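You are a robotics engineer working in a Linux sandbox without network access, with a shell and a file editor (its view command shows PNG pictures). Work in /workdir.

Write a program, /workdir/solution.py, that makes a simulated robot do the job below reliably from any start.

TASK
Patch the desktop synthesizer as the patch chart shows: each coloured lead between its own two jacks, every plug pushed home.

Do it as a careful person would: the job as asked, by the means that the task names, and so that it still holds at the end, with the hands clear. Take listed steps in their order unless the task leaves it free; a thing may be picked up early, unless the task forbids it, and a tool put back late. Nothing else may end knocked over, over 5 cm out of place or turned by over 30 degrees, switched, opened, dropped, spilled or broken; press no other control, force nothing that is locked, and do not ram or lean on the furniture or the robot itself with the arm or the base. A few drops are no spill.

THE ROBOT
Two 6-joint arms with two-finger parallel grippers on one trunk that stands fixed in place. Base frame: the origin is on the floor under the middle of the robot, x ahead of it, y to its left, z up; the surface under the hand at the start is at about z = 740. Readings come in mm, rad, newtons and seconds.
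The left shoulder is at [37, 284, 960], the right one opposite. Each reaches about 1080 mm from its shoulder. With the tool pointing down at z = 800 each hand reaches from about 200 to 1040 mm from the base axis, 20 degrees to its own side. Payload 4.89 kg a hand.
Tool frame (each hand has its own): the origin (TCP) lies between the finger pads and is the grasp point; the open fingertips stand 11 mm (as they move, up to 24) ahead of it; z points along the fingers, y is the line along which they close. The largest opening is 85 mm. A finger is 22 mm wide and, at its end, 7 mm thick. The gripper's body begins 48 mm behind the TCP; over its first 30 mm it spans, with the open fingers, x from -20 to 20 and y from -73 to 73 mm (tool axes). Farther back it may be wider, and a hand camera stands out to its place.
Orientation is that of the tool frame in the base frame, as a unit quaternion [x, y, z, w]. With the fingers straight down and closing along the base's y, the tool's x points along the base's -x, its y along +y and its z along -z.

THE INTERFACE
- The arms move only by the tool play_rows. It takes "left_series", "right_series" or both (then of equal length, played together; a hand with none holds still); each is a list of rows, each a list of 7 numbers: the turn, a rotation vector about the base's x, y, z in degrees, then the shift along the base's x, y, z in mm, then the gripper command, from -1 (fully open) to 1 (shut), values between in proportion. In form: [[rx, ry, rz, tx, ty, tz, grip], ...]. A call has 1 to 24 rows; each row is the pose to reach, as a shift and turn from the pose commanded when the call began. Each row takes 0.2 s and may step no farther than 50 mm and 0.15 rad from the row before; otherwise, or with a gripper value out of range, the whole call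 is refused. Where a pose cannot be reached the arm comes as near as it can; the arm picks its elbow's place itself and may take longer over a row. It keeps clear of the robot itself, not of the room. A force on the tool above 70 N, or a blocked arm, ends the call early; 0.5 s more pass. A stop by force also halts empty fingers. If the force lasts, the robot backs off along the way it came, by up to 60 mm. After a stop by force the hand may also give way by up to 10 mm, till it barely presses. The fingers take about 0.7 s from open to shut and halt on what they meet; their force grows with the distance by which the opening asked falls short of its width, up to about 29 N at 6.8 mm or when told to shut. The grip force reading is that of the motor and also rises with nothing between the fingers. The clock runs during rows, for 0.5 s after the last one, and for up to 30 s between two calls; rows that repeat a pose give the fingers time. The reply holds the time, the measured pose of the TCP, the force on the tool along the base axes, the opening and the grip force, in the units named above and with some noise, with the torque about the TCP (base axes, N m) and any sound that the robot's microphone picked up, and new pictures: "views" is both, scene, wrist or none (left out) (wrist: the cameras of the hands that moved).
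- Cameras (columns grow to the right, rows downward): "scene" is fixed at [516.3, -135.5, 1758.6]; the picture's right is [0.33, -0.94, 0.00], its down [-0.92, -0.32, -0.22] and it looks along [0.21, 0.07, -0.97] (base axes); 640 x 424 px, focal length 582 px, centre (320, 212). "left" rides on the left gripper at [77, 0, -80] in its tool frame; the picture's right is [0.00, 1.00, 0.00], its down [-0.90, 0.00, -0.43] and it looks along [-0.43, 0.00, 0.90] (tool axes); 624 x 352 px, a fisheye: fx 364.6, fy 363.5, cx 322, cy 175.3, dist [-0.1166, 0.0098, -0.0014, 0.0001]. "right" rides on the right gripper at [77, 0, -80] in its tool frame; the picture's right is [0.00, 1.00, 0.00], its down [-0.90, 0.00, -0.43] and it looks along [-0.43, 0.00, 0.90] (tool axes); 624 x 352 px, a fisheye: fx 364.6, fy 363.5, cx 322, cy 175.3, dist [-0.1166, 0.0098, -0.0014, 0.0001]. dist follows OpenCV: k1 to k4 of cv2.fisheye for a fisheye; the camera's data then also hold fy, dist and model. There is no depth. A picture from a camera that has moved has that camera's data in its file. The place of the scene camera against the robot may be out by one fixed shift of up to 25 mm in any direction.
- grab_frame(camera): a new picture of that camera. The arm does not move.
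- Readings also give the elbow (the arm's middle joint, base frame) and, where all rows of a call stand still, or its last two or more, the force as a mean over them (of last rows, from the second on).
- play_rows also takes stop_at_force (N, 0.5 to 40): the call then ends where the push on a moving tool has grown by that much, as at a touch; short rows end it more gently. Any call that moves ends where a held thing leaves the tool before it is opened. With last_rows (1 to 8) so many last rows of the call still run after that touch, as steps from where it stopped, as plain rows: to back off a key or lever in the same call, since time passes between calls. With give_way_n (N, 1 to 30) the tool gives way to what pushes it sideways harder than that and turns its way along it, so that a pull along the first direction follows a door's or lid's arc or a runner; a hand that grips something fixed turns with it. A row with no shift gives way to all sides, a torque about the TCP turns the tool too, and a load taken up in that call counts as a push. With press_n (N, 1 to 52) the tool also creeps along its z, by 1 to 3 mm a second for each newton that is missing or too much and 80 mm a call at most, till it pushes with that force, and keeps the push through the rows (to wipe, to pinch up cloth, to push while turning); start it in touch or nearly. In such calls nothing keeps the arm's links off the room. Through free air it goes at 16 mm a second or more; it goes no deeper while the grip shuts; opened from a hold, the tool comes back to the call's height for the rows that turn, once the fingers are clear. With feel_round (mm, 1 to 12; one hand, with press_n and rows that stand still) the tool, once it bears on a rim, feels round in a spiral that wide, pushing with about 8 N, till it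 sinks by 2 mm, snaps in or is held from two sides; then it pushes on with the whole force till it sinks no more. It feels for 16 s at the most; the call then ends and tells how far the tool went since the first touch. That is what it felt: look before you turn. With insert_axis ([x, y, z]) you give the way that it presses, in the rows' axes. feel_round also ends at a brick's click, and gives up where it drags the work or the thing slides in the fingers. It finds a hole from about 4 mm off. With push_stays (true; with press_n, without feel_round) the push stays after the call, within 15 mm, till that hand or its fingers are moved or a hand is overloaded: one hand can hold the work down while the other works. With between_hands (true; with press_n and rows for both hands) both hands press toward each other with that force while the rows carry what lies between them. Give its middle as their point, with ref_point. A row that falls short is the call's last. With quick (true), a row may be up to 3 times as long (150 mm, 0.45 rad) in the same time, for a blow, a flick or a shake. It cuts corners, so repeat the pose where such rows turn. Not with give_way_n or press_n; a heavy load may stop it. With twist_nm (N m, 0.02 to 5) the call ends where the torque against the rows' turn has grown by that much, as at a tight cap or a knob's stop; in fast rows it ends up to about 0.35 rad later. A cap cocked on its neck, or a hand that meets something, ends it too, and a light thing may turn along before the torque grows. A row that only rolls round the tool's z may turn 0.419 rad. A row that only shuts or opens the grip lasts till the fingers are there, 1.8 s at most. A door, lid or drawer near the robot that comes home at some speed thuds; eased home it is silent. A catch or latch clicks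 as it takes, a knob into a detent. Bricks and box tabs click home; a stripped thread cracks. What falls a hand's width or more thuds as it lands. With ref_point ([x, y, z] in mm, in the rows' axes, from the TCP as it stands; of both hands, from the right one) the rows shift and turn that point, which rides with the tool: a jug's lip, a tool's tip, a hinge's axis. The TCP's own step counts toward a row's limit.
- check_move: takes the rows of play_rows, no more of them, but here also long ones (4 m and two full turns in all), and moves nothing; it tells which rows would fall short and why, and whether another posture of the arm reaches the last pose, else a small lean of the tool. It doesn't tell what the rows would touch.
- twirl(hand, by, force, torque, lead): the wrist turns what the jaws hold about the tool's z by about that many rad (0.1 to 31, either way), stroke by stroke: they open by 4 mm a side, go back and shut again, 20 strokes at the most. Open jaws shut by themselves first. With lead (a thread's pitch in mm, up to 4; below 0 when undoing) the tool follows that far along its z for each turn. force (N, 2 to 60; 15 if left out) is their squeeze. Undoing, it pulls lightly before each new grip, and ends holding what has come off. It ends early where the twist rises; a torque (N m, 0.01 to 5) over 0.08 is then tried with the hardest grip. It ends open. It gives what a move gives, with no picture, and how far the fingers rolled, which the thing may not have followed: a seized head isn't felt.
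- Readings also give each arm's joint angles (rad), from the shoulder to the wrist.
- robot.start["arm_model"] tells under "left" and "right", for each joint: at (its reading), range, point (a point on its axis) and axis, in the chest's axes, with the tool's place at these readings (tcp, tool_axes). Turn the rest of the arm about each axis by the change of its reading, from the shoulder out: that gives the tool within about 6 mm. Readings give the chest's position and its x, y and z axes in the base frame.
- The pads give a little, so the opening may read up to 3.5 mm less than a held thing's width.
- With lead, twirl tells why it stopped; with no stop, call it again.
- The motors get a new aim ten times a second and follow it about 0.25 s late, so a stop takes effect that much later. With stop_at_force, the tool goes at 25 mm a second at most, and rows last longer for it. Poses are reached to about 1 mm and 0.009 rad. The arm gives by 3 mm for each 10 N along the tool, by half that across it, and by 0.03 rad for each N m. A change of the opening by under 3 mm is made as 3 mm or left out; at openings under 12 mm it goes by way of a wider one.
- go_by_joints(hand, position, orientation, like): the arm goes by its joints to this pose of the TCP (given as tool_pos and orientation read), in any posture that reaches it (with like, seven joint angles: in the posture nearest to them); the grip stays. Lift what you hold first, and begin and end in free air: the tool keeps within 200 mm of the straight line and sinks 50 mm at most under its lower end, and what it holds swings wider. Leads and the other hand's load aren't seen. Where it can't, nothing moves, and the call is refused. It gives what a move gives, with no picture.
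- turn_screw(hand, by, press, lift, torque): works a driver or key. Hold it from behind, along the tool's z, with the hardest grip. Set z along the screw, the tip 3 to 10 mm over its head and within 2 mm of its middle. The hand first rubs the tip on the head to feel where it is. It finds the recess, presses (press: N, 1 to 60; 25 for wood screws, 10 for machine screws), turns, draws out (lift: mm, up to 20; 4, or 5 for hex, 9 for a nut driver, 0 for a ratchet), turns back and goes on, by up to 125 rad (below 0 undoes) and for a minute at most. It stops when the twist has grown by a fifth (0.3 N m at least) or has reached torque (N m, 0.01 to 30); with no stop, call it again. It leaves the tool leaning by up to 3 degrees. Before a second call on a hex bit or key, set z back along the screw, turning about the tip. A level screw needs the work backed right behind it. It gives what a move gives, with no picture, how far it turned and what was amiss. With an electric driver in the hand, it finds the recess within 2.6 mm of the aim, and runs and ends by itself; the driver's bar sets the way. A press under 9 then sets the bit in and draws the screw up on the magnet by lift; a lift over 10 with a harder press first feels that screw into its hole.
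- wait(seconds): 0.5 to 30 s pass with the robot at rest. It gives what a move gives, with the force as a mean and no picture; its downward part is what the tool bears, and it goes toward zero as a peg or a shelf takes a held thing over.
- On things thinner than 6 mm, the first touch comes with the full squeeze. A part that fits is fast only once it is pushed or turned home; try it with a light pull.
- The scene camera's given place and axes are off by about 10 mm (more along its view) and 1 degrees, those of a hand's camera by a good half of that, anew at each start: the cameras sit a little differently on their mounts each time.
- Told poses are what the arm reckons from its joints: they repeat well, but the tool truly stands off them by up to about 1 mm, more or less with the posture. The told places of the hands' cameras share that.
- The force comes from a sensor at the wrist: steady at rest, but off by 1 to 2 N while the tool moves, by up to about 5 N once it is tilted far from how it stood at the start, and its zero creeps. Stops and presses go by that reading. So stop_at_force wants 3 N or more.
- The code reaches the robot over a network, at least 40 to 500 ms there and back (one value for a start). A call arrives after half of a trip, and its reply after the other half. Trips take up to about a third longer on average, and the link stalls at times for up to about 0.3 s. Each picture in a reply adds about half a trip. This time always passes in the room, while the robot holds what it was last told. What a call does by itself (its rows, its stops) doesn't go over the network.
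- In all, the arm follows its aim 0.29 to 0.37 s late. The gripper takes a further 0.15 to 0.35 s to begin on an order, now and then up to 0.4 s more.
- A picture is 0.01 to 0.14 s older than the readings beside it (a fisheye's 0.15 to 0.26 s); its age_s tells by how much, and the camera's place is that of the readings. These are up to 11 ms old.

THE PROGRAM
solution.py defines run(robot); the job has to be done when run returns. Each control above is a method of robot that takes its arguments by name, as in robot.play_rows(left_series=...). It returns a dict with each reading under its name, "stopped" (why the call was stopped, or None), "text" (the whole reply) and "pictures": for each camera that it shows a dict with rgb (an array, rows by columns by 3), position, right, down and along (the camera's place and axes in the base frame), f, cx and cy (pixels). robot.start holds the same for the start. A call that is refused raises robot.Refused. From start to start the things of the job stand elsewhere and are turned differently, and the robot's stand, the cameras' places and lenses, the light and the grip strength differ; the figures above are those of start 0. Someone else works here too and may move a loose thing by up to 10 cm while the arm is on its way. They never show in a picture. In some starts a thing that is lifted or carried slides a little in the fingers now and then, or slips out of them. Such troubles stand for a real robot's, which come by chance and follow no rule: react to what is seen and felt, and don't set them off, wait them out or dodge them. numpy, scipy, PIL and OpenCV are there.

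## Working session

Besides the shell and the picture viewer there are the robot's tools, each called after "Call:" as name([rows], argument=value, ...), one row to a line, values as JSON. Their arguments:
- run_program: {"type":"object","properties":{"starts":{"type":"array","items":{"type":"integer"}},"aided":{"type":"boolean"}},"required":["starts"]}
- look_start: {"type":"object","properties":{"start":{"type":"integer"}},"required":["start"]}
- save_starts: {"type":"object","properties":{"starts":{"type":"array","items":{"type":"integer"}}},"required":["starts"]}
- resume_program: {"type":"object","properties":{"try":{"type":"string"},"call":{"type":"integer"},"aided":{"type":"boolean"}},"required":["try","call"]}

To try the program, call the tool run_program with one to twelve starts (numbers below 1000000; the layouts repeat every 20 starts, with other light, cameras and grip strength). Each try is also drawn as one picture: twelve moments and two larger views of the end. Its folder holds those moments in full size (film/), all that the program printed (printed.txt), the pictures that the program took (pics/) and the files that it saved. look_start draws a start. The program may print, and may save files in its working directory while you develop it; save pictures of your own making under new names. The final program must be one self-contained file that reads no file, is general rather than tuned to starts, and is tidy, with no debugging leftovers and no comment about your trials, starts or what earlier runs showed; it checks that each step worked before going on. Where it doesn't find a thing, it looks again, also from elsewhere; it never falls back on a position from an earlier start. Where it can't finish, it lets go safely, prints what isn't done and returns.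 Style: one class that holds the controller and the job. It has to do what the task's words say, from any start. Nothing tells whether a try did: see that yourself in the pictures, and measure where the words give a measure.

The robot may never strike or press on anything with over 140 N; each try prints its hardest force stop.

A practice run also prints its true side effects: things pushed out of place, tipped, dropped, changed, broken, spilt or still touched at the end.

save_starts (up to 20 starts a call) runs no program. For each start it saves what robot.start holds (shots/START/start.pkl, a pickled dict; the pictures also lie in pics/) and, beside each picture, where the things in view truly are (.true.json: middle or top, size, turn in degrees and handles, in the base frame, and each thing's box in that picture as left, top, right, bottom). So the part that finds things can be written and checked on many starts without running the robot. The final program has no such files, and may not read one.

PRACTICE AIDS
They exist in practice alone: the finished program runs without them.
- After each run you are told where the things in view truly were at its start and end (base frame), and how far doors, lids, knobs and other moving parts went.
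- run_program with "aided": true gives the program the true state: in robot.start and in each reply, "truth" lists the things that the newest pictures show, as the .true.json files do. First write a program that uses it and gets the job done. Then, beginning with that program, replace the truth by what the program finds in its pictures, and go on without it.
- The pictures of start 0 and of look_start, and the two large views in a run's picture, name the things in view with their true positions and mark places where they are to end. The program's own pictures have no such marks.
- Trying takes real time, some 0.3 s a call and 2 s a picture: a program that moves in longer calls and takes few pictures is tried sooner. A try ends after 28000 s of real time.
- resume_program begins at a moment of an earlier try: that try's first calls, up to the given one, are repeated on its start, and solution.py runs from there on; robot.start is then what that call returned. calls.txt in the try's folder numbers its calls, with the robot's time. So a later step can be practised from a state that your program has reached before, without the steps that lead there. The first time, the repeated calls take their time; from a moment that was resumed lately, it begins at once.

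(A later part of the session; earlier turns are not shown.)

```bash
cd /workdir && sed -n 420,880p p1_job.py
```

```text
                  for slant, depth, roll in product(slants, (8, 6.5, 5, 4), rolls)]
        poses = [self.grasp_pose(grasp, plug) for grasp in grasps]
        boxes = self.room() + self.standing_plugs()
        joints, pads, rest = self.margins(hand, poses, NARROW, boxes)
        ways = [unit(UP - axes[:, 2]) for _, axes in poses]
        before = self.margins(hand, [(tcp + 40 * way, axes) for (tcp, axes), way in zip(poses, ways)], NARROW, boxes)
        joints, rest = np.minimum(joints, before[0]), np.minimum(rest, before[2])
        cost = np.array([0.1 * abs(grasp.slant - slants[0]) + 3 * max(5 - grasp.depth, 0) - 0.3 * grasp.depth
                         + 6 * abs(grasp.side[2]) + 2 * axes[2, 2] for grasp, (_, axes) in zip(grasps, poses)])
        cost -= 0.3 * np.minimum(rest, 12) + 0.05 * np.minimum(joints, 30)
        cost[(joints < 0) | (pads < 0.4) | (rest < 0) | (before[1] < 5)] = np.inf
        best = cost.argmin()
        grasps[best].cost, grasps[best].way = cost[best], ways[best]
        return grasps[best] if np.isfinite(cost[best]) else None

    def choose_grasp(self, hands, plug, jack):
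        """A grasp that serves to push the plug into the jack, else one that can at least move it, else None."""
        grasps = []
        for hand in hands:
            slants = [s for s in SLANTS_TO_PLUG if self.plan_insertion(hand, jack, hold_on_plug(s, 5)) is not None]
            direct = self.plan_grasp(hand, plug, slants) if slants else None
            grasp = direct or self.plan_grasp(hand, plug, SLANTS_TO_MOVE + SLANTS_TO_PLUG)
            if grasp:
                grasp.direct = direct is not None
                grasp.cost += 20 * (not grasp.direct) + 2 * (hand != self.nearer_hand(plug.middle))
                grasps.append(grasp)
        return min(grasps, key=lambda grasp: grasp.cost, default=None)

    def take(self, grasp, colour, plug, views):
        """Grasp a plug after a last look from right above it, and lift it a little."""
        hand = grasp.hand
        self.note("grasp", grasp)
        self.take_over(hand)
        self.withdraw(hand)
        self.opening[hand] = NARROW
        tcp, axes = self.grasp_pose(grasp, plug)
        self.travel(hand, (tcp + 40 * grasp.way, axes), rest=2, picture=True)
        if views:
            sights = [self.sight(view, colour) for view in views + [self.view(hand, 170)]]
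            final = fit_plug(sights, plug.shoulder, plug.pin, self.floor_under(plug.middle))
            self.note("last look", colour, final)
            if 0 < final.scores[-1] < 0.4 or length(final.middle - plug.middle) > 6:
                raise RuntimeError(f"the {colour} plug has moved")
            plug = final if final.score > plug.score - 0.05 else plug
        tcp, axes = self.grasp_pose(grasp, plug)
        tcp = tcp + max(0.9 - self.margins(hand, [(tcp, axes)], SHUT, self.room())[1][0], 0) * UP
        self.glide(hand, (tcp + 12 * grasp.way, axes), 15, rest=1)
        unloaded = self.force(hand)
        self.glide(hand, (tcp, axes), 6, rest=2)
        self.note("down", self.pose(hand)[0] - tcp, self.force(hand) - unloaded)
        if length(self.force(hand) - unloaded) > 10:
            self.set_fingers(hand, 55)  # rolls aside what a finger has come down on
            raise RuntimeError(f"the fingers met something beside the {colour} plug")
        self.set_fingers(hand, SHUT)
        tcp, axes = self.pose(hand)
        pin = unit(plug.pin @ axes * [1, 0, 1])
        self.hold[hand] = SimpleNamespace(shoulder=(plug.middle - tcp) @ axes * [1, 0, 1] + BODY / 2 * pin, pin=pin,
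                                          taken_at=self.aim[hand])
        self.note("closed", self.readings[hand + "_opening"], self.hold[hand], grasp.hold)
        if not self.grips_plug(hand):
            self.let_go(hand)
            raise RuntimeError(f"the fingers didn't close on the {colour} plug alone")
        self.shift(hand, 30 * UP, 10, stop_at_force=20)

    def grips_plug(self, hand):
        return abs(self.readings[hand + "_opening"] - 2 * PLUG_RADIUS) < 1.8

    def let_go(self, hand):
        """Open the fingers a little and draw the hand back."""
        self.set_fingers(hand, NARROW)
        self.hold[hand] = None
        self.shift(hand, 25 * unit(0.2 * UP - self.aim[hand][1][:, 2]), 10)
        self.withdraw(hand)

    # Laying a plug down

    def free_place(self, hand, colour, near, jack, half, carry):
        """An open place near a plug's pose, within the lead's reach of a jack, where a plug can be taken well.

        half is the half width of the patch wanted; carry(place) gives the poses by which the hand gets it there.
        """
        axes, mouths = turn("z", self.synth[3]), jack_points(self.synth)
        middles = plane_points(self.synth[:3], axes, 300, 420, 15).reshape(-1, 3)
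        on_panel = wall_distance(self.synth, middles) < 0
        middles[:, 2] = np.where(on_panel, self.synth[2], TABLE)
        patches = middles[:, None] + plane_points(np.zeros(3), axes, half, half, half / 5).reshape(-1, 3)
        desk = np.max([sample(open_desk(view, colour), project(view, patches)) for view in self.desk_views], axis=0)
        desk *= wall_distance(self.synth, patches) > 5
        panel = (wall_distance(self.synth, patches) < -5) & ((patches - self.synth[:3]) @ axes[:, 0] < 35)
        taken = self.plugged | ({jack} - {None})
        for other in taken:
            panel &= length(patches - mouths[other]) > 30
        bare = np.where(on_panel, panel.mean(1) * (colour != "white"), desk.mean(1))
        beyond = np.zeros(len(middles)) if jack is None else length((middles - mouths[jack]) * LEVEL) - TETHER
        cost = 300 * (1 - bare) + 0.1 * length(middles - near.middle) + np.maximum(beyond + half / 2, 0)
        cost += 0.3 * np.maximum(30 - box_distance(self.arches(), middles + 60 * UP), 0)
        choices = [(cost[i] - 10 * pin @ near.pin + 5 * pin[0], i, k) for i in np.argsort(cost)[:250] if bare[i] > 0.6
                   for k, pin in enumerate(circle(12))]
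        boxes = self.room() + self.standing_plugs(70, taken)
        for _, i, k in sorted(choices):
            pin = circle(12)[k]
            place = plug_at(middles[i] + PLUG_RADIUS * UP + BODY / 2 * pin, pin)
            later = [tool_pose(hold_on_plug(45, 5), place.shoulder + off, pin, np.cross(UP, -pin)) for off in half / 2 * circle(4)]
            joints, _, rest = self.margins(hand, later + carry(place), NARROW, boxes)
            if joints.min() > 8 and rest.min() > 2:
                self.note("place", place.middle, k * 30, "bare", bare[i], "beyond", beyond[i])
                return place
        raise RuntimeError(f"there is no free place for the {colour} plug")

    def lay_down(self, hand, colour, near):
        """Put the held plug down where it can be taken afresh."""
        def carry(place):
            return [tool_pose(self.hold[hand], place.shoulder, place.pin, np.cross(UP, -place.pin))]

        place = self.free_place(hand, colour, near, next(iter(self.seated(colour)), None), 25, carry)
        tcp, axes = carry(place)[0]
        tcp = tcp + max(2 - self.margins(hand, [(tcp, axes)], SHUT, self.room())[1][0], 1) * UP
        self.travel(hand, (tcp + 30 * UP, axes), 25)
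        self.glide(hand, (tcp, axes), 8)
        self.let_go(hand)
        self.lying[colour] = [place]

    def put_back(self, hand):
        """Put the held plug down where it was taken."""
        tcp, axes = self.hold[hand].taken_at
        self.travel(hand, (tcp + 30 * UP, axes), 25)
        self.glide(hand, (tcp + UP, axes), 8)
        self.let_go(hand)

    def hanging_pose(self, hand, point, facing):
        """The pose that lets the far end of the held lead hang down to a point."""
        ahead = unit((facing - self.shoulder[hand]) * LEVEL)
        return tool_pose(self.hold[hand], point + HANG * UP - 25 * ahead, -UP, np.cross(UP, ahead))

    def lay_out(self, hand, colour, far_end, jack):
        """Lift the whole lead, and lay its far plug where it will stay while the held one goes to the jack."""
        clear = self.synth[2] + (140 if self.plugged else 80)

        def carry(place):
            foot = place.middle - PLUG_RADIUS * UP
            steps = ((15, clear - foot[2]), (15, -12), (-45, -50), (-135, -140))
            return [self.hanging_pose(hand, foot + along * place.pin + height * UP, foot) for along, height in steps]

        place = self.free_place(hand, colour, far_end, jack, 40, carry)
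        above, *laying = carry(place)
        self.travel(hand, self.hanging_pose(hand, far_end.middle * LEVEL + clear * UP, place.middle), 30)
        self.glide(hand, above, 25, rest=6)
        for pose in laying:
            self.glide(hand, pose, 12)
        self.lying[colour] = [place]

    # Leads that lie under the synthesizer

    def draw_out(self, hand, plug, plugs):
        """Pull the held plug along its own line till no part of the lead can be under the synthesizer."""
        behind = np.arange(BODY, LOOP, 5)
        under = [behind[wall_distance(self.synth, end.middle - behind[:, None] * end.pin) < 5] for end in plugs]
        far = min(1.4 * (LOOP - np.concatenate(under).min(initial=LOOP)), 220)
        tcp, axes = self.aim[hand]
        path = [(tcp - 15 * UP + by * unit(plug.pin * LEVEL), axes) for by in np.arange(0, far, 5)]
        if len(path) < 2:
            return False
        clear = np.min(self.margins(hand, path, SHUT, self.room(), self.hold[hand]), axis=0) > 0
        self.note("draw", far, clear.sum())
        self.play(hand, path[:max(np.cumprod(clear).sum(), 1)], stop_at_force=6)
        return True

    def free_from_foot(self, colour, plugs):
        """Where a lead lies looped round a foot, tip the synthesizer with both hands and set it down beside it."""
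        axes = turn("z", self.synth[3])
        feet = self.synth[:3] + FEET @ axes.T
        folded = len(plugs) == 2 and plugs[0].pin @ plugs[1].pin > 0.9 and length(plugs[0].middle - plugs[1].middle) < 60
        if not folded or loop_distance(plugs, feet).min() > 20:
            return False
        ends = np.array([plug.middle + s * plug.pin for plug in sum(self.lying.values(), []) for s in (-BODY, BODY)])
        back = self.synth[:3] + SYNTH_HALF * [[1, -1, -1], [1, 1, -1]] @ axes.T
        shifts = [by for by in (circle(24) * np.arange(20, 46, 5)[:, None, None]).reshape(-1, 3)
                  if wall_distance(self.synth, ends - by).min() > 6 and box_distance(self.room()[3:], back + by).min() > 12
                  and length((self.synth[:3] + by - self.first_place) * LEVEL) < 47]
        if not shifts:
            raise RuntimeError(f"there is no room to free the {colour} lead")
        by = max(shifts, key=lambda by: min(loop_distance(plugs, feet + by).min(), 42) - 0.05 * length(by)
                 + 0.1 * min(wall_distance(self.synth, ends - by).min(), 60))
        self.note("free from foot", loop_distance(plugs, feet), by, loop_distance(plugs, feet + by))
        self.move_synth(by, np.sign(FEET[loop_distance(plugs, feet).argmin(), 0]))
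        return True

    def move_synth(self, by, end):
        """Squeeze the synthesizer's cheeks toward its front (end -1) or back (1), lift that end and slide it."""
        axes = turn("z", self.synth[3])
        inward = {hand: -SIDE[hand] * axes[:, 1] for hand in HANDS}
        for hand in HANDS:
            self.park(hand)
        for hand in HANDS:
            self.opening[hand] = SHUT
            z, y = unit(inward[hand] - UP), SIDE[hand] * axes[:, 0]
            tool = np.array([np.cross(y, z), y, z]).T
            touch = self.synth[:3] + axes @ [30 * end, 0, -15] - (SYNTH_HALF[1] + 6) * inward[hand]
            tcp = touch - tool @ [-FINGER_HALF, 0, FINGER_TIP]
            self.travel(hand, (tcp + 60 * UP - 20 * inward[hand], tool))
            self.glide(hand, (tcp, tool), 15, rest=2)
        unloaded = {hand: self.force(hand) for hand in HANDS}

        def move(together=0.0, squeeze=0.0, rows=2):
            self.send({hand: [(tcp + min(k / rows, 1) * (together + squeeze * inward[hand]), tool) for k in range(1, rows + 3)]
                       for hand, (tcp, tool) in self.aim.items()})
            return min((unloaded[hand] - self.force(hand)) @ inward[hand] for hand in HANDS)

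        if not any(move(squeeze=step) > 22 for step in [6] + [2] * 8):
            raise RuntimeError("the hands got no hold on the synthesizer")
        move(16 * UP, rows=4)
        move(by, rows=8)
        move(-15 * UP, rows=8)
        move(squeeze=-20, rows=4)
        move(80 * UP, rows=4)
        self.synth = self.synth + [*by, 0]
        self.look_at_synth("right")

    # Plugging in

    def plan_insertion(self, hand, jack, hold):
        """The best yaw of the hand for pushing a held plug into a jack, or None."""
        yaws = self.synth[3] + np.arange(-100, 101, 10)
        mouth = jack_points(self.synth)[jack]
        home, above = ([tool_pose(hold, mouth + height * UP, -UP, turn("z", yaw)[:, 1]) for yaw in yaws] for height in (0, 45))
        joints, _, rest = self.margins(hand, home, NARROW, self.room() + self.standing_plugs())
        joints = np.minimum(joints, self.margins(hand, above, NARROW, self.room())[0])
        cables = self.margins(hand, home, NARROW, self.standing_plugs(80))[2]
        cost = 0.1 * abs(yaws - self.synth[3]) - 0.4 * np.minimum(cables, 10) - 0.1 * np.minimum(joints, 25)
        cost[(joints < 0) | (rest < -1)] = np.inf
        return yaws[cost.argmin()] if np.isfinite(cost.min()) else None

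    def register(self, view, jack):
        """Where a jack is, by the rings that a close view shows."""
        index, pixels = jack_sightings(view, self.synth, 6, 0.75)
        mouths = jack_points(self.synth)
        near = length(mouths[index] - mouths[jack]) < 100
        index, pixels = index[near], pixels[near]
        if len(index) == 0:
            raise RuntimeError("the jacks aren't where they were")

        def misfit(x):
            return np.concatenate([(project(view, mouths[index] + x) - pixels).ravel(), x * [0.2, 0.2, 0.5]])

        fit = least_squares(misfit, np.zeros(3), loss="soft_l1", f_scale=0.5)
        self.note("registered", index, fit.x, fit.fun)
        return mouths[jack] + fit.x

    def insert(self, hand, colour, jack):
        """Feel for the jack's hole with the held plug's pin, and push till the plug snaps home."""
        hold = self.hold[hand]
        yaw = self.plan_insertion(hand, jack, hold)
        if yaw is None:
            raise RuntimeError(f"the {hand} hand can't bring the {colour} plug to its jack")
        ahead, side = turn("z", yaw).T[:2]
        mouth = jack_points(self.synth)[jack]

        def pose(offset, depth):
            return tool_pose(hold, mouth + offset + (PIN - depth) * UP, -UP, side)

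        def push_in(offset):
            """Press on while the pin sinks, giving way to the side; tells how deep it got and whether it snapped."""
            for goal in (3.5, 7.5, 11, PIN + 7, PIN + 10):
                for _ in range(3):
                    heard = self.glide(hand, pose(offset, goal), 4, rest=2)
                    tcp, axes = self.pose(hand)
                    depth = (mouth - tcp - axes @ (hold.shoulder + PIN * hold.pin))[2]
                    force = self.force(hand) - unloaded
                    self.note("  press", offset @ turn("z", yaw), goal, "tip", [0, 0, -depth], "force", force @ turn("z", yaw), "snap" in heard)
                    if "snap" in heard:
                        self.glide(hand, pose(offset, depth + 1), 4, rest=1)
                        return depth, True
                    if force[2] > (8.5 if depth < 3 else 12 if depth < 9 else 26):
                        return depth, False
                    if goal < 5 or length(force[:2]) < 1.2:
                        break
                    offset = offset + np.clip(force * LEVEL / 2.5, -1.5, 1.5)
            return depth, False

        self.note("insert", colour, JACKS[jack], "yaw", yaw)
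        self.travel(hand, pose(0, -30), 30, rest=2, picture=True)
        if not self.grips_plug(hand):
            raise RuntimeError(f"the {colour} plug has slid in the fingers")
        mouth = self.register(self.view(hand, 150), jack)
        self.glide(hand, pose(0, -4), 10, rest=2)
        unloaded = self.force(hand)
        lag = (pose(0, -4)[0] - self.pose(hand)[0]) * LEVEL
        vain_pushes = 0
        for x, y in PECKS:
            offset = lag + x * ahead + y * side
            if x or y:
                self.glide(hand, pose(offset, -4), 4)
            depth, snapped = push_in(offset)
            if snapped:
                self.plugged.add(jack)
                self.let_go(hand)
                return
            self.glide(hand, pose(offset, -4), 6)
            vain_pushes += depth > 4.5
            if vain_pushes == 3:
                break
        self.glide(hand, pose(0, -30), 10)
        raise RuntimeError(f"the {colour} plug didn't go into its jack")

    # The job

    def next_jack(self, colour, plug):
        """Of a lead's free jacks, the one in the far row, else the nearer one."""
        free = [jack for jack in self.patch[colour] if jack not in self.plugged]
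        return min(free, key=lambda jack: (JACKS[jack][1], length(jack_points(self.synth)[jack] - plug.middle)))

    def dragged(self, plug, jack):
        """Where a plug will lie once the lead's other end has been taken to the jack."""
        mouth = jack_points(self.synth)[jack]
        away = (plug.middle - mouth) * LEVEL
        return plug_at(plug.shoulder - max(length(away) - TETHER, 0) * unit(away), plug.pin)

    def pick(self, colour, plugs):
        """The loose plug that is best to take, as seen closely, with its grasp and the views; None if none can be."""
        jack = self.next_jack(colour, plugs[0])
        options = [(plug, self.choose_grasp(HANDS, plug, jack)) for plug in plugs]
        for plug, grasp in sorted(options, key=lambda o: o[1].cost - 30 * o[0].score if o[1] else np.inf):
            hand = grasp.hand if grasp else self.nearer_hand(plug.middle)
            plug, views = self.examine(hand, colour, plug)
            grasp = self.choose_grasp([hand], plug, jack)
            if grasp:
                return plug, grasp, views
        return None

    def unplug(self, colour):
        """Pull a lead's seated plug out again, to get at its other end; gives the hand and the jack."""
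        jack = self.seated(colour)[0]
        plug = plug_at(jack_points(self.synth)[jack], -UP)
        self.plugged.remove(jack)
        try:
            grasp = self.choose_grasp(HANDS, plug, jack)
            if not grasp:
                raise RuntimeError(f"neither {colour} plug can be grasped")
            self.take(grasp, colour, plug, [])
        finally:
            if not any(self.hold.values()):
                self.plugged.add(jack)
        return grasp.hand, jack

    def advance(self, colour):
        """Take the next step with a lead: free it, move one of its plugs to a better place, or seat one."""
        self.desk_views = []
        self.anchor = next((jack_points(self.synth)[jack] + (BODY + BOOT) * UP for jack in self.seated(colour)), None)
        plugs = self.search(colour)
        if self.free_from_foot(colour, plugs):
            return
        picked = self.pick(colour, plugs) if plugs else None
        if picked:
            plug, grasp, views = picked
            hand, jack = grasp.hand, self.next_jack(colour, plug)
            others = [other for other in plugs if length(other.middle - plug.middle) > 11][-1:]
            self.taken_from = plug
            self.take(grasp, colour, plug, views)
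            if not grasp.direct:
                self.lay_down(hand, colour, plug)
                self.lying[colour] += others
                return
            self.lying[colour] = [self.dragged(other, jack) for other in others]
            if not self.seated(colour):
                drawn = self.draw_out(hand, plug, [plug] + others)
                if drawn or not others or wall_distance(self.synth, self.lying[colour][0].middle) < 60:
                    self.lay_out(hand, colour, (others + [plug])[0], jack)
        elif self.seated(colour):
            self.taken_from = plug_at(self.beside_synth(self.nearer_hand(jack_points(self.synth)[self.seated(colour)[0]])), -UP)
            hand, jack = self.unplug(colour)
            self.anchor = None
            self.lay_out(hand, colour, (plugs + [self.taken_from])[0], jack)
        else:
            raise RuntimeError(f"no {colour} plug can be {'grasped' if plugs else 'found'}")
        self.insert(hand, colour, jack)

    def recover(self, colour):
        """After a failed step: lay down what a hand still holds, get clear, and make sure of the synthesizer."""
        for hand in HANDS:
            if self.hold[hand] is not None and self.readings[hand + "_opening"] > 2:
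                if not self.attempt(self.lay_down, hand, colour, self.taken_from):
                    self.attempt(self.put_back, hand)
            self.hold[hand] = None
            if self.opening[hand] == SHUT:
                self.set_fingers(hand, NARROW)
            self.withdraw(hand)
            if self.pose(hand)[0][2] < self.synth[2] + 60:
                self.shift(hand, 50 * UP, 15)
        self.look_at_synth(self.nearer_hand(self.synth[:3] * [1, -1, 1]))

    def inspect(self):
        """Look into the jacks from three sides, and forget every plug whose jack is seen bare."""
        hand = "left" if self.synth[1] > 0 else "right"
        self.look_at_synth(hand)
        axes = turn("z", self.synth[3])
        views = [self.look(hand, self.jack_field(), 260, axes @ [-0.7, y, 0.65], self.synth[3]) for y in (-0.5, 0, 0.5)]
        bare = np.concatenate([jack_sightings(view, self.synth, 3, 0.78)[0] for view in views])
        self.note("inspected", sorted(self.plugged), np.bincount(bare, minlength=14))
        self.plugged -= {jack for jack in self.plugged if np.sum(bare == jack) >= 2}

    def survey(self):
        self.synth = self.locate_synth()
        for hand in HANDS:
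            self.calibrate_camera(hand)
            if self.chart is None:
                self.study_chart(hand)
        if self.chart is None:
            raise RuntimeError("the chart couldn't be read")
        self.first_place = self.synth[:3]
        for place in map(self.beside_synth, HANDS[::-1]):
            views = self.overview(place)
            for colour in COLOURS:
                self.lying[colour] = max(self.lying[colour], self.loose_plugs(views, colour, place, (230, 260)), key=credit)
        self.note("surveyed", {colour: [plug.middle.round() for plug in plugs] for colour, plugs in self.lying.items()})

    def order(self):
        """Leads whose jacks lie far from their own side go first: they need the bare panel to lay a plug on."""
        def far_across(colour):
            side = SIDE[self.nearer_hand(self.lying[colour][0].middle)] if self.lying[colour] else 0
            return SYNTH_HALF[1] - max(side * JACK_AT[self.patch[colour], 1]) > TETHER - 80

        return sorted(COLOURS, key=lambda colour: not far_across(colour))

    def attempt(self, step, *arguments):
        try:
            step(*arguments)
        except RuntimeError as trouble:
            print(f"Trouble: {trouble}.")
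            return False
        return True

    def unfinished(self):
        return [colour for colour in COLOURS if not self.patch or len(self.seated(colour)) < 2]

    def work(self):
        if self.attempt(self.survey) or self.attempt(self.survey):
            order = self.order()
            for _ in range(3):
                for colour, _ in product(order, range(5)):
                    if colour in self.unfinished() and not self.attempt(self.advance, colour):
                        self.attempt(self.recover, colour)
                self.attempt(self.inspect)
                if not self.unfinished():
                    break
            for hand in HANDS:
                self.attempt(self.park, hand)
        left = self.unfinished()
        print(f"Not done: the lead in {', '.join(left)} isn't patched." if left else "All leads are patched.")


def run(robot):
    Patcher(robot).work()
```

```bash
cd /workdir && cat p2_dev.py && cat tmp/ed.py && cat t18.py && cat sm.py pr.py && cat dry.py
```

```text
# ---- development hooks ----
import pickle, time, traceback, os
LIMIT=4
np.set_printoptions(precision=2, suppress=True, linewidth=200)
def fmt(w):
    if isinstance(w, SimpleNamespace):
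        if hasattr(w,'score'): return 'mid %s head %.0f el %.1f sc %.2f %s'%(w.middle.round(1),np.degrees(np.arctan2(w.pin[1],w.pin[0]))%360,np.degrees(np.arcsin(w.pin[2])),w.score,w.scores)+(' free z %.1f el %.1f sc %.2f'%(w.free.middle[2],np.degrees(np.arcsin(w.free.pin[2])),w.free.score) if hasattr(w,'free') else '')
        if hasattr(w,'slant'): return '%s slant %s depth %s side_z %.2f cost %.1f'%(w.hand,w.slant,w.depth,w.side[2],w.cost)
        if hasattr(w,'shoulder'): return 'hold %s %.1f'%(w.shoulder.round(1),np.degrees(np.arctan2(w.pin[2],w.pin[0])))
    if isinstance(w,list): return str(np.array(w))
    if isinstance(w,(float,np.floating)): return '%.2f'%w
    return str(w)
class Spy:
    def __init__(s,r): s.r=r; s.start=r.start; s.Refused=r.Refused; s.n=0; s.truth={}; s.clock=0
    def __getattr__(s,name):
        def call(**k):
            rep=getattr(s.r,name)(**k); s.n+=1; s.clock=rep.get('clock',s.clock)
            if rep.get('truth') is not None: s.truth=rep['truth']
            return rep
        return call
class Dev(Patcher):
    def __init__(s,robot):
        super().__init__(Spy(robot)); s.f=open('notes.txt','w'); s.nv=0; os.makedirs('views',exist_ok=True)
    def note(s,*words):
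        t='[%d|%.0f|v%d] '%(s.robot.n,s.robot.clock,s.nv)+' '.join(map(fmt,words))
        p=[w for w in words if isinstance(w,SimpleNamespace) and hasattr(w,'score')]
        T=[x for x in s.robot.truth if 'plug' in x['name']]
        if p and T:
            c=p[0].shoulder-10*p[0].pin; x=min(T,key=lambda x:length(x['centre']-c)); e=c-x['centre']
            t+=' || %s along %.1f side %.1f z %.1f tilt %s'%(x['name'][:3],e@p[0].pin,np.cross(p[0].pin,e)[2],e[2],x['tilt'])
        s.f.write(t+'\n'); s.f.flush()
    def view(s,hand,distance):
        v=super().view(hand,distance); s.nv+=1
        d=SimpleNamespace(**{k:x for k,x in vars(v).items() if k!='told'}); d.hand=hand; d.tool=s.pose(hand); d.truth=s.robot.truth; d.hold=s.hold[hand]; d.synth=s.synth; d.call=s.robot.n; d.opening=s.readings[hand+'_opening']; d.plugged=set(s.plugged); d.chart=s.chart
        pickle.dump(d,open('views/%03d.pkl'%s.nv,'wb')); return v
    def attempt(s,step,*a):
        try: step(*a)
        except RuntimeError as e:
            s.note('TROUBLE',step.__name__,e); s.troubles=getattr(s,'troubles',0)+1; print(str(e)[:50])
            if s.troubles>=LIMIT: raise KeyError('too many')
            return False
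        return True
    def play(s,hand,poses,rest=0,picture=False,**o):
        try: r=super().play(hand,poses,rest,picture,**o)
        except RuntimeError as e: s.note('PLAY',e); raise
        if picture and s.hold[hand] is not None:
            T=[x for x in s.robot.truth if 'plug' in x['name']]; tcp,ax=s.pose(hand); h=s.hold[hand]
            if T:
                c=tcp+ax@(h.shoulder-10*h.pin); x=min(T,key=lambda x:length(x['centre']-c))
                s.note('    held truth',x['name'][:3],'true-est',np.array(x['centre'])-c,'tilt',x['tilt'],'yaw',x['yaw'],'est tilt %.1f'%np.degrees(np.arccos(abs((ax@h.pin)[2]))),'open',s.readings[hand+'_opening'])
        return r
    def advance(s,colour):
        pickle.dump({k:getattr(s,k) for k in ('mount','cast','synth','chart','patch','plugged','lying','first_place','opening')},open('state_%d.pkl'%s.robot.n,'wb'))
        s.note('==== advance',colour)
        return super().advance(colour)
def run(robot):
    d=Dev(robot); t=time.time()
    try: d.work()
    except Exception: d.note(traceback.format_exc()); print(traceback.format_exc()[-60:])
    print('clock',d.robot.clock,'real',round(time.time()-t))
import re
def sub(path, old, new):
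    s=open(path).read(); assert s.count(old)==1,(s.count(old),old[:60]); open(path,'w').write(s.replace(old,new))
def method(name, new, path='p1_job.py', indent='    '):
    s=open(path).read()
    m=re.search(r'^%sdef %s\(.*?(?=^%s(?:def |# )|^\S|\Z)'%(indent,name,indent),s,re.S|re.M) if indent else re.search(r'^def %s\(.*?\n(?=\n\n\S|\Z)'%name,s,re.S|re.M)
    assert m,name
    tail=re.search(r'\n*$',m[0])[0]
    open(path,'w').write(s[:m.start()]+(new.strip('\n')+tail if new else '')+s[m.end():])
from vw import *
import re
def cases(pat):
  for d in sorted(glob.glob(f'runs/{pat}*')):
    L=open(d+'/notes.txt').read().split('\n')
    for i,l in enumerate(L):
        if 'registered' in l:
            n=int(re.search(r'\|v(\d+)\]',l)[1]); P=[]
            for m in L[i+1:]:
                if 'press' not in m: break
                P.append(m)
            ins=[x for x in L[:i] if ' insert ' in x][-1].split('insert ')[1]
            pecks=[]
            for m in P:
                t=re.search(r'press \[(.*?)\] ([\d.]+) tip \[(.*?)\] force \[(.*?)\] (\w+)',m); o=np.array(t[1].split(),float)[:2]
                if t[2].startswith('3.5'): pecks.append([o,0,o])
                dep=-float(t[3].split()[2]); f=np.array(t[4].split(),float)
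                if dep>4 and f[2]<9: pecks[-1][1]=1; pecks[-1][2]=o+f[:2]/4
            yield d[5:],n,ins,pecks
def profile(v,s_range,ys):
    sh,pin=held(v); y=v.tool[1][:,1]
    pts=sh+s_range[:,None,None]*pin+ys[None,:,None]*y
    im=sample(np.log(v.rgb.astype(np.float32)+12),project(v,pts))
    return im
def pin_side(v):
    ys=np.arange(-8,8.01,0.1); im=profile(v,np.arange(2,12,0.5),ys)
    e=length(np.gradient(cv2.GaussianBlur(im,(0,0),2,sigmaY=0.1),axis=1)); e=np.percentile(e,35,axis=0)
    d=np.arange(-2.5,2.51,0.05); sc=np.sqrt(np.interp(d-1.75,ys,e)*np.interp(d+1.75,ys,e))
    return d[sc.argmax()],sc.max()
def finger_side(v):
    tcp,ax=v.tool; ys=np.arange(-20,20.01,0.1)
    pts=tcp+(np.array([FINGER_HALF,0,0])+np.arange(-5,22,1.)[:,None,None]*np.array([0,0,1])+ys[None,:,None]*np.array([0,1,0]))@ax.T
    im=sample(np.log(v.rgb.astype(np.float32)+12),project(v,pts))
    e=length(np.gradient(cv2.GaussianBlur(im,(0,0),2,sigmaY=0.1),axis=1)); e=np.sqrt(np.median(e,axis=0))
    d=np.arange(-2.5,2.51,0.05); t=np.arange(3,15,0.1)
    sc=[np.corrcoef(np.interp(x-t,ys,e),np.interp(x+t,ys,e))[0,1] for x in d]
    return d[np.argmax(sc)],max(sc)
if __name__=='__main__':
  for run,n,ins,pecks in cases(sys.argv[1]):
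    v=load(run+'/',n); a,b=pin_side(v),finger_side(v); hit=[i for i,p in enumerate(pecks) if p[1]]
    print(run[9:],n,v.hand[0],ins[:1]+ins[ins.index('(')+1]+ins[ins.index('(')+4],'pin %.2f/%.2f fin %.2f/%.2f'%(*a,*b),'hit',hit[:1],np.round(pecks[hit[0]][2]-pecks[0][0],1) if hit else '',end=' | ' if n%2 else '\n')
import sys,re
lines=open(sys.argv[1]+'/notes.txt').read().split('\n')
lo,hi=(int(sys.argv[2]),int(sys.argv[3])) if len(sys.argv)>3 else (0,1e9)
out=[];n=0
for l in lines:
    m=re.match(r'\[(\d+)\|',l)
    if m: n=int(m[1])
    if not lo<=n<=hi: continue
    if any(k in l for k in ('candidate','closed','registered','====','both ways','last look','chart','calibrated',' down ')): continue
    if 'press' in l:
        t=re.search(r'\] ([\d.]+) tip \[(.*?)\] force \[(.*?)\] (\w+)',l); s=' %g>%.1f/%.0fN%s'%(float(t[1]),-float(t[2].split()[2]),float(t[3].split()[2]),'!' if t[4]=='True' else '')
        if out and 'PRESS' in out[-1]: out[-1]=(out[-1]+s)[:200]
        else: out.append(l.split(']')[0]+'] PRESS'+s)
        continue
    l=re.sub(r' free z.*?\|\|',' ||',l); l=re.sub(r' +',' ',l).replace('held truth','H').replace('true-est ','')
    if ' H ' in l and out and (' H ' in out[-1] or 'PRESS' in out[-1]): continue
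    out.append(l[:170])
print('\n'.join(out))
import sys,re,glob
for run in sys.argv[1:]:
  for d in sorted(glob.glob(f'runs/{run}*')):
    L=open(d+'/notes.txt').read().split('\n'); blocks=[];cur=None
    for l in L:
        if ' insert ' in l: cur=[l]; blocks.append(cur)
        elif cur is not None and ('press' in l or 'held truth' in l or 'registered' in l): cur.append(l)
        elif '====' in l: cur=None
    for b in blocks:
        P=[l for l in b if 'press' in l]
        ok=any(l.endswith('True') for l in P); deep=sum(' 21.00 ' in l or ' 21 ' in l for l in P)
        if ok and deep<=1: continue
        print(d[5:],b[0][:50],[re.sub(r' +',' ',l.split('true-est')[1])[:60] for l in b if 'held truth' in l][-1:],'OK' if ok else 'FAIL')
        s=''
        for l in P[:22]:
            t=re.search(r'press \[(.*?)\] ([\d.]+) tip \[(.*?)\] force \[(.*?)\] (\w+)',l); o=list(map(float,t[1].split())); f=list(map(float,t[4].split()))
            s+=('\n   (%.1f,%.1f)'%(o[0],o[1]) if t[2].startswith('3.5') else '')+' %g>%.1f/%.0f,%.0f,%.0f%s'%(float(t[2]),-float(t[3].split()[2]),*f,'!' if t[5]=='True' else '')
        print(s[1:])
"""kinematic dry run of the planning on all layouts"""
from job import *
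import pickle,sys,traceback
from plan_view import things
np.set_printoptions(precision=0,suppress=True,linewidth=200)
class Fake:
    class Refused(Exception): pass
    def __init__(s,k):
        s.start=pickle.load(open(f'shots/{k}/start.pkl','rb')); s.r=dict(s.start); s.t=0
    def play_rows(s,**k):
        r=dict(s.r); s.t+=0.7
        for h in HANDS:
            rows=k.get(h+'_series')
            if not rows: continue
            a=np.array([[0]*7]+rows,float); assert len(rows)<=24
            d=length(np.diff(a[:,3:6],axis=0)); assert d.max()<=50
            R=Rotation.from_rotvec(np.radians(a[:,:3])); assert (R[1:]*R[:-1].inv()).magnitude().max()<=0.15
            s.t+=np.maximum(0.2,d/25 if 'stop_at_force' in k else 0).sum() if 'stop_at_force' in k else 0.2*len(rows)
            r[h+'_tool_pos']=np.array(r[h+'_tool_pos'])+a[-1,3:6]; r[h+'_orientation']=(R[-1]*Rotation.from_quat(r[h+'_orientation'])).as_quat()
            r[h+'_opening']=max((1-a[-1,6])*42.5,11.5)
        r['stopped']=None; r['text']='snap'; s.r=r; return r
class Dry(Patcher):
    def __init__(s,k):
        super().__init__(Fake(k)); s.k=k; s.log=[]
        s.true={c:[plug_at(np.array(x['centre'])+10*p,p,score=.9,credit=.9) for x in things(k) if x['name']==c+' mini plug' for p in [turn('z',x['yaw']+90)[:,0]]] for c in COLOURS}
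    def note(s,*w):
        if w[0].strip() in('route',):
            if w[1]<-3: s.log.append('route%.0f%s'%(w[1],w[2]))
            else: s.log.append('%d/%d'%w[2])
        if w[0]=='place': s.log.append('place%s@%d'%((w[1]-s.synth[:3])@turn('z',s.synth[3]),w[2]))
        if w[0] in('draw','free from foot'): s.log.append(w[0])
        if w[0]=='grasp': s.log.append('%s%d%s'%(w[1].hand[0],w[1].slant,'' if w[1].direct else 'MOVE'))
    def view(s,hand,d): return None
    def survey(s):
        s.synth=s.locate_synth(); s.chart=np.array([round((s.synth[0]+145)/50)*50+3,round(s.synth[1]/50)*50,0.]); s.first_place=s.synth[:3]
        s.patch=dict(red=[0,2],blue=[1,6],yellow=[3,8],green=[9,10],white=[7,11]); s.lying=dict(s.true)
    def search(s,c):
        s.log.append('\n   '+c); s.overview(np.mean([p.middle for p in s.lying[c]],0)); s.desk_views=[None]
        for p in s.lying[c]: p.score=.9
        return s.lying[c]
    def examine(s,hand,c,plug):
        above=unit(UP+[-.3,0,0]); across=unit(np.cross(plug.pin,above))
        for side in(-1,1): s.look(hand,plug.middle,190,above+.8*side*across+.3*UP)
        return plug,[]
    def look_at_synth(s,hand): s.look(hand,s.jack_field(),260,[-.25,0,1],s.synth[3])
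    def register(s,v,j): return jack_points(s.synth)[j]
    def move_synth(s,by,end): s.synth=s.synth+[*by,0]
    def inspect(s):
        hand="left" if s.synth[1]>0 else "right"; s.look_at_synth(hand)
        for y in(-.5,0,.5): s.look(hand,s.jack_field(),260,turn('z',s.synth[3])@[-.7,y,.65],s.synth[3])
    def attempt(s,step,*a):
        step(*a); return True
import job
def run(k):
    d=Dry(k); x0=d.locate_synth()[0]
    job.open_desk=lambda v,c:None; job.project=lambda v,p,o=project: p if v is None else o(v,p); job.sample=lambda im,p,*a,o=sample: ((p[...,0]>x0-170)&(p[...,0]<x0+100))*1. if im is None else o(im,p,*a)
    job.print=lambda *a:None
    try: d.work(); r='ok'
    except Exception as e: r='FAIL '+traceback.format_exc()[-500:]
    return '%d %s t=%.0f %s'%(k,r,d.robot.t,' '.join(d.log) if V or r!='ok' else ' '.join(x for x in d.log if any(w in x for w in('route','MOVE','place','foot'))))
V='-v' in sys.argv
if __name__=='__main__':
    from multiprocessing import Pool
    ks=[int(a) for a in sys.argv[1:] if a!='-v'] or range(20)
    with Pool(4,maxtasksperchild=1) as P:
        for r in P.imap(run,ks): print(r)
```

```bash
cd /workdir && ls runs | tail -12 && ls runs/016_start2 && python3 sm.py runs/016_start2 | cut -c1-190 | head -150
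```

```text
015_start3
015_start5
015_start7
015_start8
016_start0
016_start15
016_start17
016_start2
016_start3
016_start5
016_start7
016_start8
calls.txt
film
film.png
notes.txt
pics
printed.txt
solution.py
state_113.pkl
state_168.pkl
state_196.pkl
state_20.pkl
state_239.pkl
state_255.pkl
state_271.pkl
state_286.pkl
state_301.pkl
state_335.pkl
state_368.pkl
state_383.pkl
state_404.pkl
state_442.pkl
state_53.pkl
state_68.pkl
state_83.pkl
state_98.pkl
views
[2|6|v1] relocated [633.38 62.48 790. 8.64] [632.6 49.64 790. 9.42]
[10|34|v8] relocated [628.72 55.69 790.27 9.58] [632.19 56.69 790.27 8.7 ]
[20|72|v17] surveyed {'red': [array([ 662., -216., 746.]), array([ 680., -181., 746.])], 'blue': [array([532., 336., 746.]), array([555., 369., 746.])], 'yellow': [array(
[26|97|v22] examined red mid [ 662.2 -215.6 745.9] head 154 el 0.0 sc 0.81 [0.76 0.82] || red along 0.2 side 0.9 z -0.1 tilt 90
[26|97|v22] grasp right slant 50 depth 5 side_z 0.00 cost -7.8
[31|108|v23] place [631.39 -50.17 794.69] 150 bare 1.00 beyond -60.98
[31|108|v23] route 0.00 (0, 0)
[39|142|v23] insert red (1, 0) yaw 9.53
[39|142|v23] route 0.00 (0, 0)
[42|160|v23] H red [0.51 0.37 0.28] tilt 1 yaw 101.00 est tilt 0.2 open 11.50
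[44|164|v24] PRESS 3.5>1.6/2N 7.5>5.9/4N 7.5>5.9/3N 11>7.0/7N 21>13.0/16N!
[58|206|v29] examined red mid [645.2 -50.6 795.7] head 196 el 8.0 sc 0.89 [0.88 0.88] || red along -0.6 side 0.2 z -2.0 tilt 98
[58|206|v29] grasp right slant 10 depth 5 side_z 0.00 cost 11.5
[63|220|v30] place [646.18 -47.69 794.69] 180 bare 1.00 beyond -60.62
[63|220|v30] route 0.00 (0, 0)
[73|248|v35] examined red mid [646.6 -52. 796.2] head 199 el 9.5 sc 0.89 [0.87 0.88] || red along -0.1 side -0.5 z -1.5 tilt 99
[73|248|v35] grasp right slant 10 depth 5 side_z 0.00 cost 11.5
[78|261|v36] place [646.18 -47.69 794.69] 180 bare 1.00 beyond -60.62
[78|261|v36] route 0.00 (0, 0)
[88|290|v41] examined red mid [646.6 -52.5 796. ] head 200 el 9.2 sc 0.90 [0.88 0.88] || red along 0.0 side 0.1 z -1.6 tilt 99
[88|290|v41] grasp right slant 10 depth 5 side_z 0.00 cost 11.5
[93|304|v42] place [646.18 -47.69 794.69] 180 bare 1.00 beyond -60.62
[93|304|v42] route 0.00 (0, 0)
[103|332|v47] examined red mid [647. -52.3 796.7] head 200 el 9.4 sc 0.90 [0.89 0.88] || red along 0.6 side -0.3 z -1.0 tilt 100
[103|332|v47] grasp right slant 10 depth 5 side_z 0.00 cost 11.5
[108|345|v48] place [646.18 -47.69 794.69] 180 bare 1.00 beyond -60.62
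[108|345|v48] route 0.00 (0, 0)
[119|374|v53] examined green mid [631.3 355.6 745.9] head 190 el 0.0 sc 0.89 [0.85 0.89] || gre along -0.0 side 1.8 z -0.1 tilt 90
[119|374|v53] grasp left slant 50 depth 5 side_z 0.00 cost -7.8
[124|387|v54] place [614.01 53.38 794.69] 180 bare 1.00 beyond -165.95
[124|387|v54] route 0.00 (1, 150)
[134|437|v54] insert green (5, 0) yaw 9.53
[134|437|v54] route 0.00 (0, 0)
[137|449|v54] H gre [1.19 0.73 0.45] tilt 1 yaw 100.00 est tilt 0.3 open 11.50
[139|453|v55] PRESS 3.5>1.6/4N 7.5>1.8/12N 3.5>0.8/6N 7.5>0.8/14N 3.5>0.6/6N 7.5>0.7/14N 3.5>0.6/5N 7.5>0.7/13N 3.5>0.5/7N 7.5>0.6/14N 3.5>2.8/2N 7.5>5.1/6N 7.5>5.3/6N 11>8.5/6N 21>14.8/14N!
[174|532|v60] examined green mid [627. 45.3 794.7] head 140 el 0.0 sc 0.81 [0.83 0.76] || gre along -0.5 side 1.4 z -1.3 tilt 90
[174|532|v60] grasp right slant 39 depth 5 side_z 0.00 cost -5.8
[180|546|v61] insert green (4, 1) yaw 9.53
[181|550|v61] route 0.00 (50, 0)
[185|563|v61] H gre [-0.18 0.3 0.01] tilt 1 yaw 91.00 est tilt 0.2 open 11.20
[187|567|v62] PRESS 3.5>1.9/3N 7.5>6.2/5N 7.5>6.4/5N 11>7.0/10N 21>12.4/19N!
[202|610|v67] examined blue mid [531.4 336.9 745.9] head 144 el 0.0 sc 0.86 [0.81 0.87] || blu along -0.9 side 1.7 z -0.1 tilt 90
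[202|610|v67] grasp left slant 50 depth 5 side_z 0.00 cost -7.8
[207|622|v68] draw 36.40 8
[208|625|v68] place [591.56 277.76 745.9 ] 210 bare 1.00 beyond -24.68
[208|625|v68] route 0.00 (0, 0)
[216|664|v68] insert blue (3, 0) yaw -20.47
[216|664|v68] route 0.00 (0, 0)
[219|681|v68] H blu [ 1.46 0.34 -0.9 ] tilt 1 yaw 66.00 est tilt 0.3 open 11.50
[221|685|v69] PRESS 3.5>0.7/7N 7.5>0.9/14N 3.5>0.1/7N 7.5>-0.1/15N 3.5>1.0/6N 7.5>4.8/6N 7.5>6.9/2N 7.5>7.0/3N 11>7.8/7N 21>13.8/16N!
[244|740|v74] examined blue mid [621. 276.9 745.9] head 130 el 0.0 sc 0.82 [0.76 0.85] || blu along -1.8 side 1.9 z -0.1 tilt 90
[244|740|v74] grasp left slant 10 depth 5 side_z 0.00 cost 11.4
[249|752|v75] place [621.15 282.72 745.9 ] 210 bare 1.00 beyond -21.11
[249|752|v75] route 0.00 (0, 0)
[260|782|v80] examined blue mid [621.7 283.4 747.5] head 161 el -0.9 sc 0.83 [0.77 0.86] || blu along -1.4 side 1.6 z 1.5 tilt 87
[260|782|v80] grasp left slant 10 depth 6.5 side_z 0.00 cost 11.0
[265|793|v81] place [635.94 285.21 745.9 ] 210 bare 1.00 beyond -17.89
[265|793|v81] route 0.00 (0, 0)
[276|821|v86] examined blue mid [635.5 285.8 747.5] head 165 el -0.7 sc 0.82 [0.77 0.85] || blu along -1.0 side 1.5 z 1.4 tilt 88
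[276|821|v86] grasp left slant 10 depth 6.5 side_z 0.00 cost 11.0
[281|833|v87] place [635.94 285.21 745.9 ] 210 bare 1.00 beyond -17.89
[281|833|v87] route 0.00 (0, 0)
[291|860|v92] examined blue mid [635.3 285.1 747.5] head 167 el -0.5 sc 0.83 [0.78 0.84] || blu along -0.7 side 1.3 z 1.5 tilt 88
[291|860|v92] grasp left slant 10 depth 6.5 side_z 0.00 cost 11.0
[296|871|v93] place [635.94 285.21 745.9 ] 210 bare 1.00 beyond -17.89
[296|871|v93] route 0.00 (0, 0)
[307|905|v98] examined yellow mid [ 559.1 -199.1 745.9] head 188 el 0.0 sc 0.82 [0.78 0.84] || yel along -0.1 side 0.4 z -0.1 tilt 90
[307|905|v98] grasp right slant 50 depth 5 side_z 0.00 cost -7.8
[312|918|v99] place [ 560. -168.62 745.9 ] 150 bare 1.00 beyond -57.98
[312|918|v99] route 0.00 (0, 0)
[320|955|v99] insert yellow (4, 0) yaw 9.53
[320|955|v99] route 0.00 (0, 70)
[323|974|v99] H yel [0.71 0.58 0.7 ] tilt 0 yaw 107.00 est tilt 0.1 open 11.20
[325|978|v100] PRESS 3.5>2.4/3N 7.5>6.2/2N 11>7.1/7N 11>7.1/7N 11>7.2/7N 21>12.8/15N!
[341|1028|v106] examined yellow mid [ 581.3 -142. 745.9] head 208 el 0.0 sc 0.80 [0.79 0.78] || yel along -1.0 side -0.6 z -0.1 tilt 90
[341|1028|v106] grasp right slant 60 depth 8 side_z 0.00 cost -7.0
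[347|1049|v106] place [ 594.56 -193.24 745.9 ] 180 bare 1.00 beyond -42.22
[348|1050|v106] PLAY a move fell short (stopped in row 1 (right hand): the force on the tool changed by as much as was asked; the commanded pose now lies on the row's lin
[348|1050|v106] caught [ 0.46 -0.41 -0.53] [ 2.7 -22.8 -0.8]
[350|1055|v106] PLAY a move fell short (stopped in row 6 (right hand): the force on the tool changed by as much as was asked; the commanded pose now lies on the row's lin
[350|1055|v106] caught [-11.04 -3.21 41.07] [ 0.3 0.5 -1.2]
[352|1059|v106] PLAY a move fell short (stopped in row 3 (right hand): the force on the tool changed by as much as was asked; the commanded pose now lies on the row's lin
[352|1059|v106] caught [-6.94 4.99 11.37] [ 1.7 1.7 -1.3]
[354|1061|v106] PLAY a move fell short (stopped in row 1 (right hand): the force on the tool changed by as much as was asked; the commanded pose now lies on the row's lin
[354|1061|v106] caught [-0.64 -0.61 -0.53] [ 0.8 -0.1 -1.3]
[356|1065|v106] PLAY a move fell short (stopped in row 5 (right hand): the force on the tool changed by as much as was asked; the commanded pose now lies on the row's lin
[356|1065|v106] caught [-0.24 0.09 37.77] [-1.9 0.4 -4.3]
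[358|1076|v106] route 0.00 (0, 0)
[359|1077|v106] PLAY a move fell short (stopped in row 1 (right hand): the force on the tool changed by as much as was asked; the commanded pose now lies on the row's lin
[359|1077|v106] TROUBLE advance a move fell short (stopped in row 1 (right hand): the force on the tool changed by as much as was asked; the commanded pose now lies on th
[359|1077|v106] place [ 584.73 -225.31 745.9 ] 180 bare 1.00 beyond 0.00
[359|1077|v106] route 0.00 (1, 0)
[360|1080|v106] PLAY a move fell short (stopped in row 3 (right hand): the force on the tool changed by as much as was asked; the commanded pose now lies on the row's lin
[360|1080|v106] TROUBLE lay_down a move fell short (stopped in row 3 (right hand): the force on the tool changed by as much as was asked; the commanded pose now lies on t
[360|1080|v106] route 0.00 (0, 0)
[368|1108|v107] relocated [628.8 55.86 788.79 9.53] [631.4 55.07 788.79 10.5 ]
[373|1127|v112] examined yellow mid [632.5 -3.6 805.6] head 231 el -36.5 sc 0.86 [0.87 0.82] || yel along 1.1 side 0.1 z -0.6 tilt 53
[373|1127|v112] grasp right slant 50 depth 8 side_z 0.17 cost -5.8
[382|1155|v113] TROUBLE advance the fingers didn't close on the yellow plug alone
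[390|1186|v121] examined yellow mid [632.5 -6.4 794.7] head 243 el 0.0 sc 0.66 [0.65 0.65] || yel along -1.4 side -1.2 z -1.3 tilt 89
[390|1186|v121] grasp right slant 10 depth 5 side_z 0.00 cost 13.7
[396|1204|v122] place [ 633.61 -203.87 745.9 ] 210 bare 1.00 beyond 0.00
[397|1211|v122] route 0.00 (1, 0)
[409|1256|v127] examined yellow mid [ 585.3 -158.9 745.9] head 140 el 0.0 sc 0.85 [0.79 0.88] || yel along -0.9 side 1.4 z -0.1 tilt 90
[409|1256|v127] grasp right slant 50 depth 5 side_z 0.00 cost -7.8
[414|1267|v128] draw 57.40 12
[415|1271|v128] place [ 636.34 -218.61 745.9 ] 210 bare 1.00 beyond -19.62
[415|1271|v128] route 0.00 (1, 0)
[425|1314|v128] insert yellow (4, 0) yaw 10.50
[425|1314|v128] route 0.00 (0, 70)
[428|1331|v128] H yel [ 0.01 0.02 -0.1 ] tilt 1 yaw 80.00 est tilt 0.4 open 11.50
[430|1335|v129] PRESS 3.5>1.4/5N 7.5>5.4/3N 7.5>5.8/5N 7.5>5.9/5N 11>6.8/9N 11>6.9/9N 11>6.9/7N 21>12.2/17N!
[450|1393|v136] examined white mid [557.6 413.7 747.5] head 179 el 2.4 sc 0.82 [0.83 0.78] || whi along -0.5 side 1.3 z 1.6 tilt 90
[450|1393|v136] grasp left slant 50 depth 6.5 side_z 0.00 cost -8.0
[455|1406|v137] insert white (3, 1) yaw 10.50
[455|1406|v137] route 0.00 (0, 70)
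[459|1430|v137] H whi [2.98 0.58 0.48] tilt 2 yaw 104.00 est tilt 0.2 open 11.50
[461|1434|v138] PRESS 3.5>0.6/7N 7.5>0.7/16N 3.5>0.9/7N 7.5>0.9/15N 3.5>1.4/6N 7.5>7.2/5N 7.5>7.2/2N 11>7.6/8N 21>8.2/31N 3.5>0.7/6N 7.5>0.9/13N 3.5>2.9/3N 7.5>5.3/5N 7.5>7.1/3N 7.5>7.1/2N 1
[530|1545|v138] TROUBLE advance the white plug didn't go into its jack
[530|1545|v138] Traceback (most recent call last):
 File "solution.py", line 1397, in attempt
 try: step(*a)
 ~~~~^^^^
 File "solution.py", line 1415, in advance
 return super().advance(colour)
 ~~~~~~~~~~~~~~~^^^^^^^^
 File "solution.py", line 1281, in advance
 self.insert(hand, colour, jack)
 ~~~~~~~~~~~^^^^^^^^^^^^^^^^^^^^
 File "solution.py", line 1209, in insert
 raise RuntimeError(f"the {colour} plug didn't go into its jack")
RuntimeError: the white plug didn't go into its jack

During handling of the above exception, another exception occurred:

Traceback (most recent call last):
 File "solution.py", line 1418, in run
 try: d.work()
 ~~~~~~^^
 File "solution.py", line 1346, in work
 if colour in self.unfinished() and not self.attempt(self.advance, colour):
 ~~~~~~~~~~~~^^^^^^^^^^^^^^^^^^^^^^
 File "solution.py", line 1400, in attempt
 if s.troubles>=LIMIT: raise KeyError('too many')
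 ^^^^^^^^^^^^^^^^^^^^^^^^^^
KeyError: 'too many'
```

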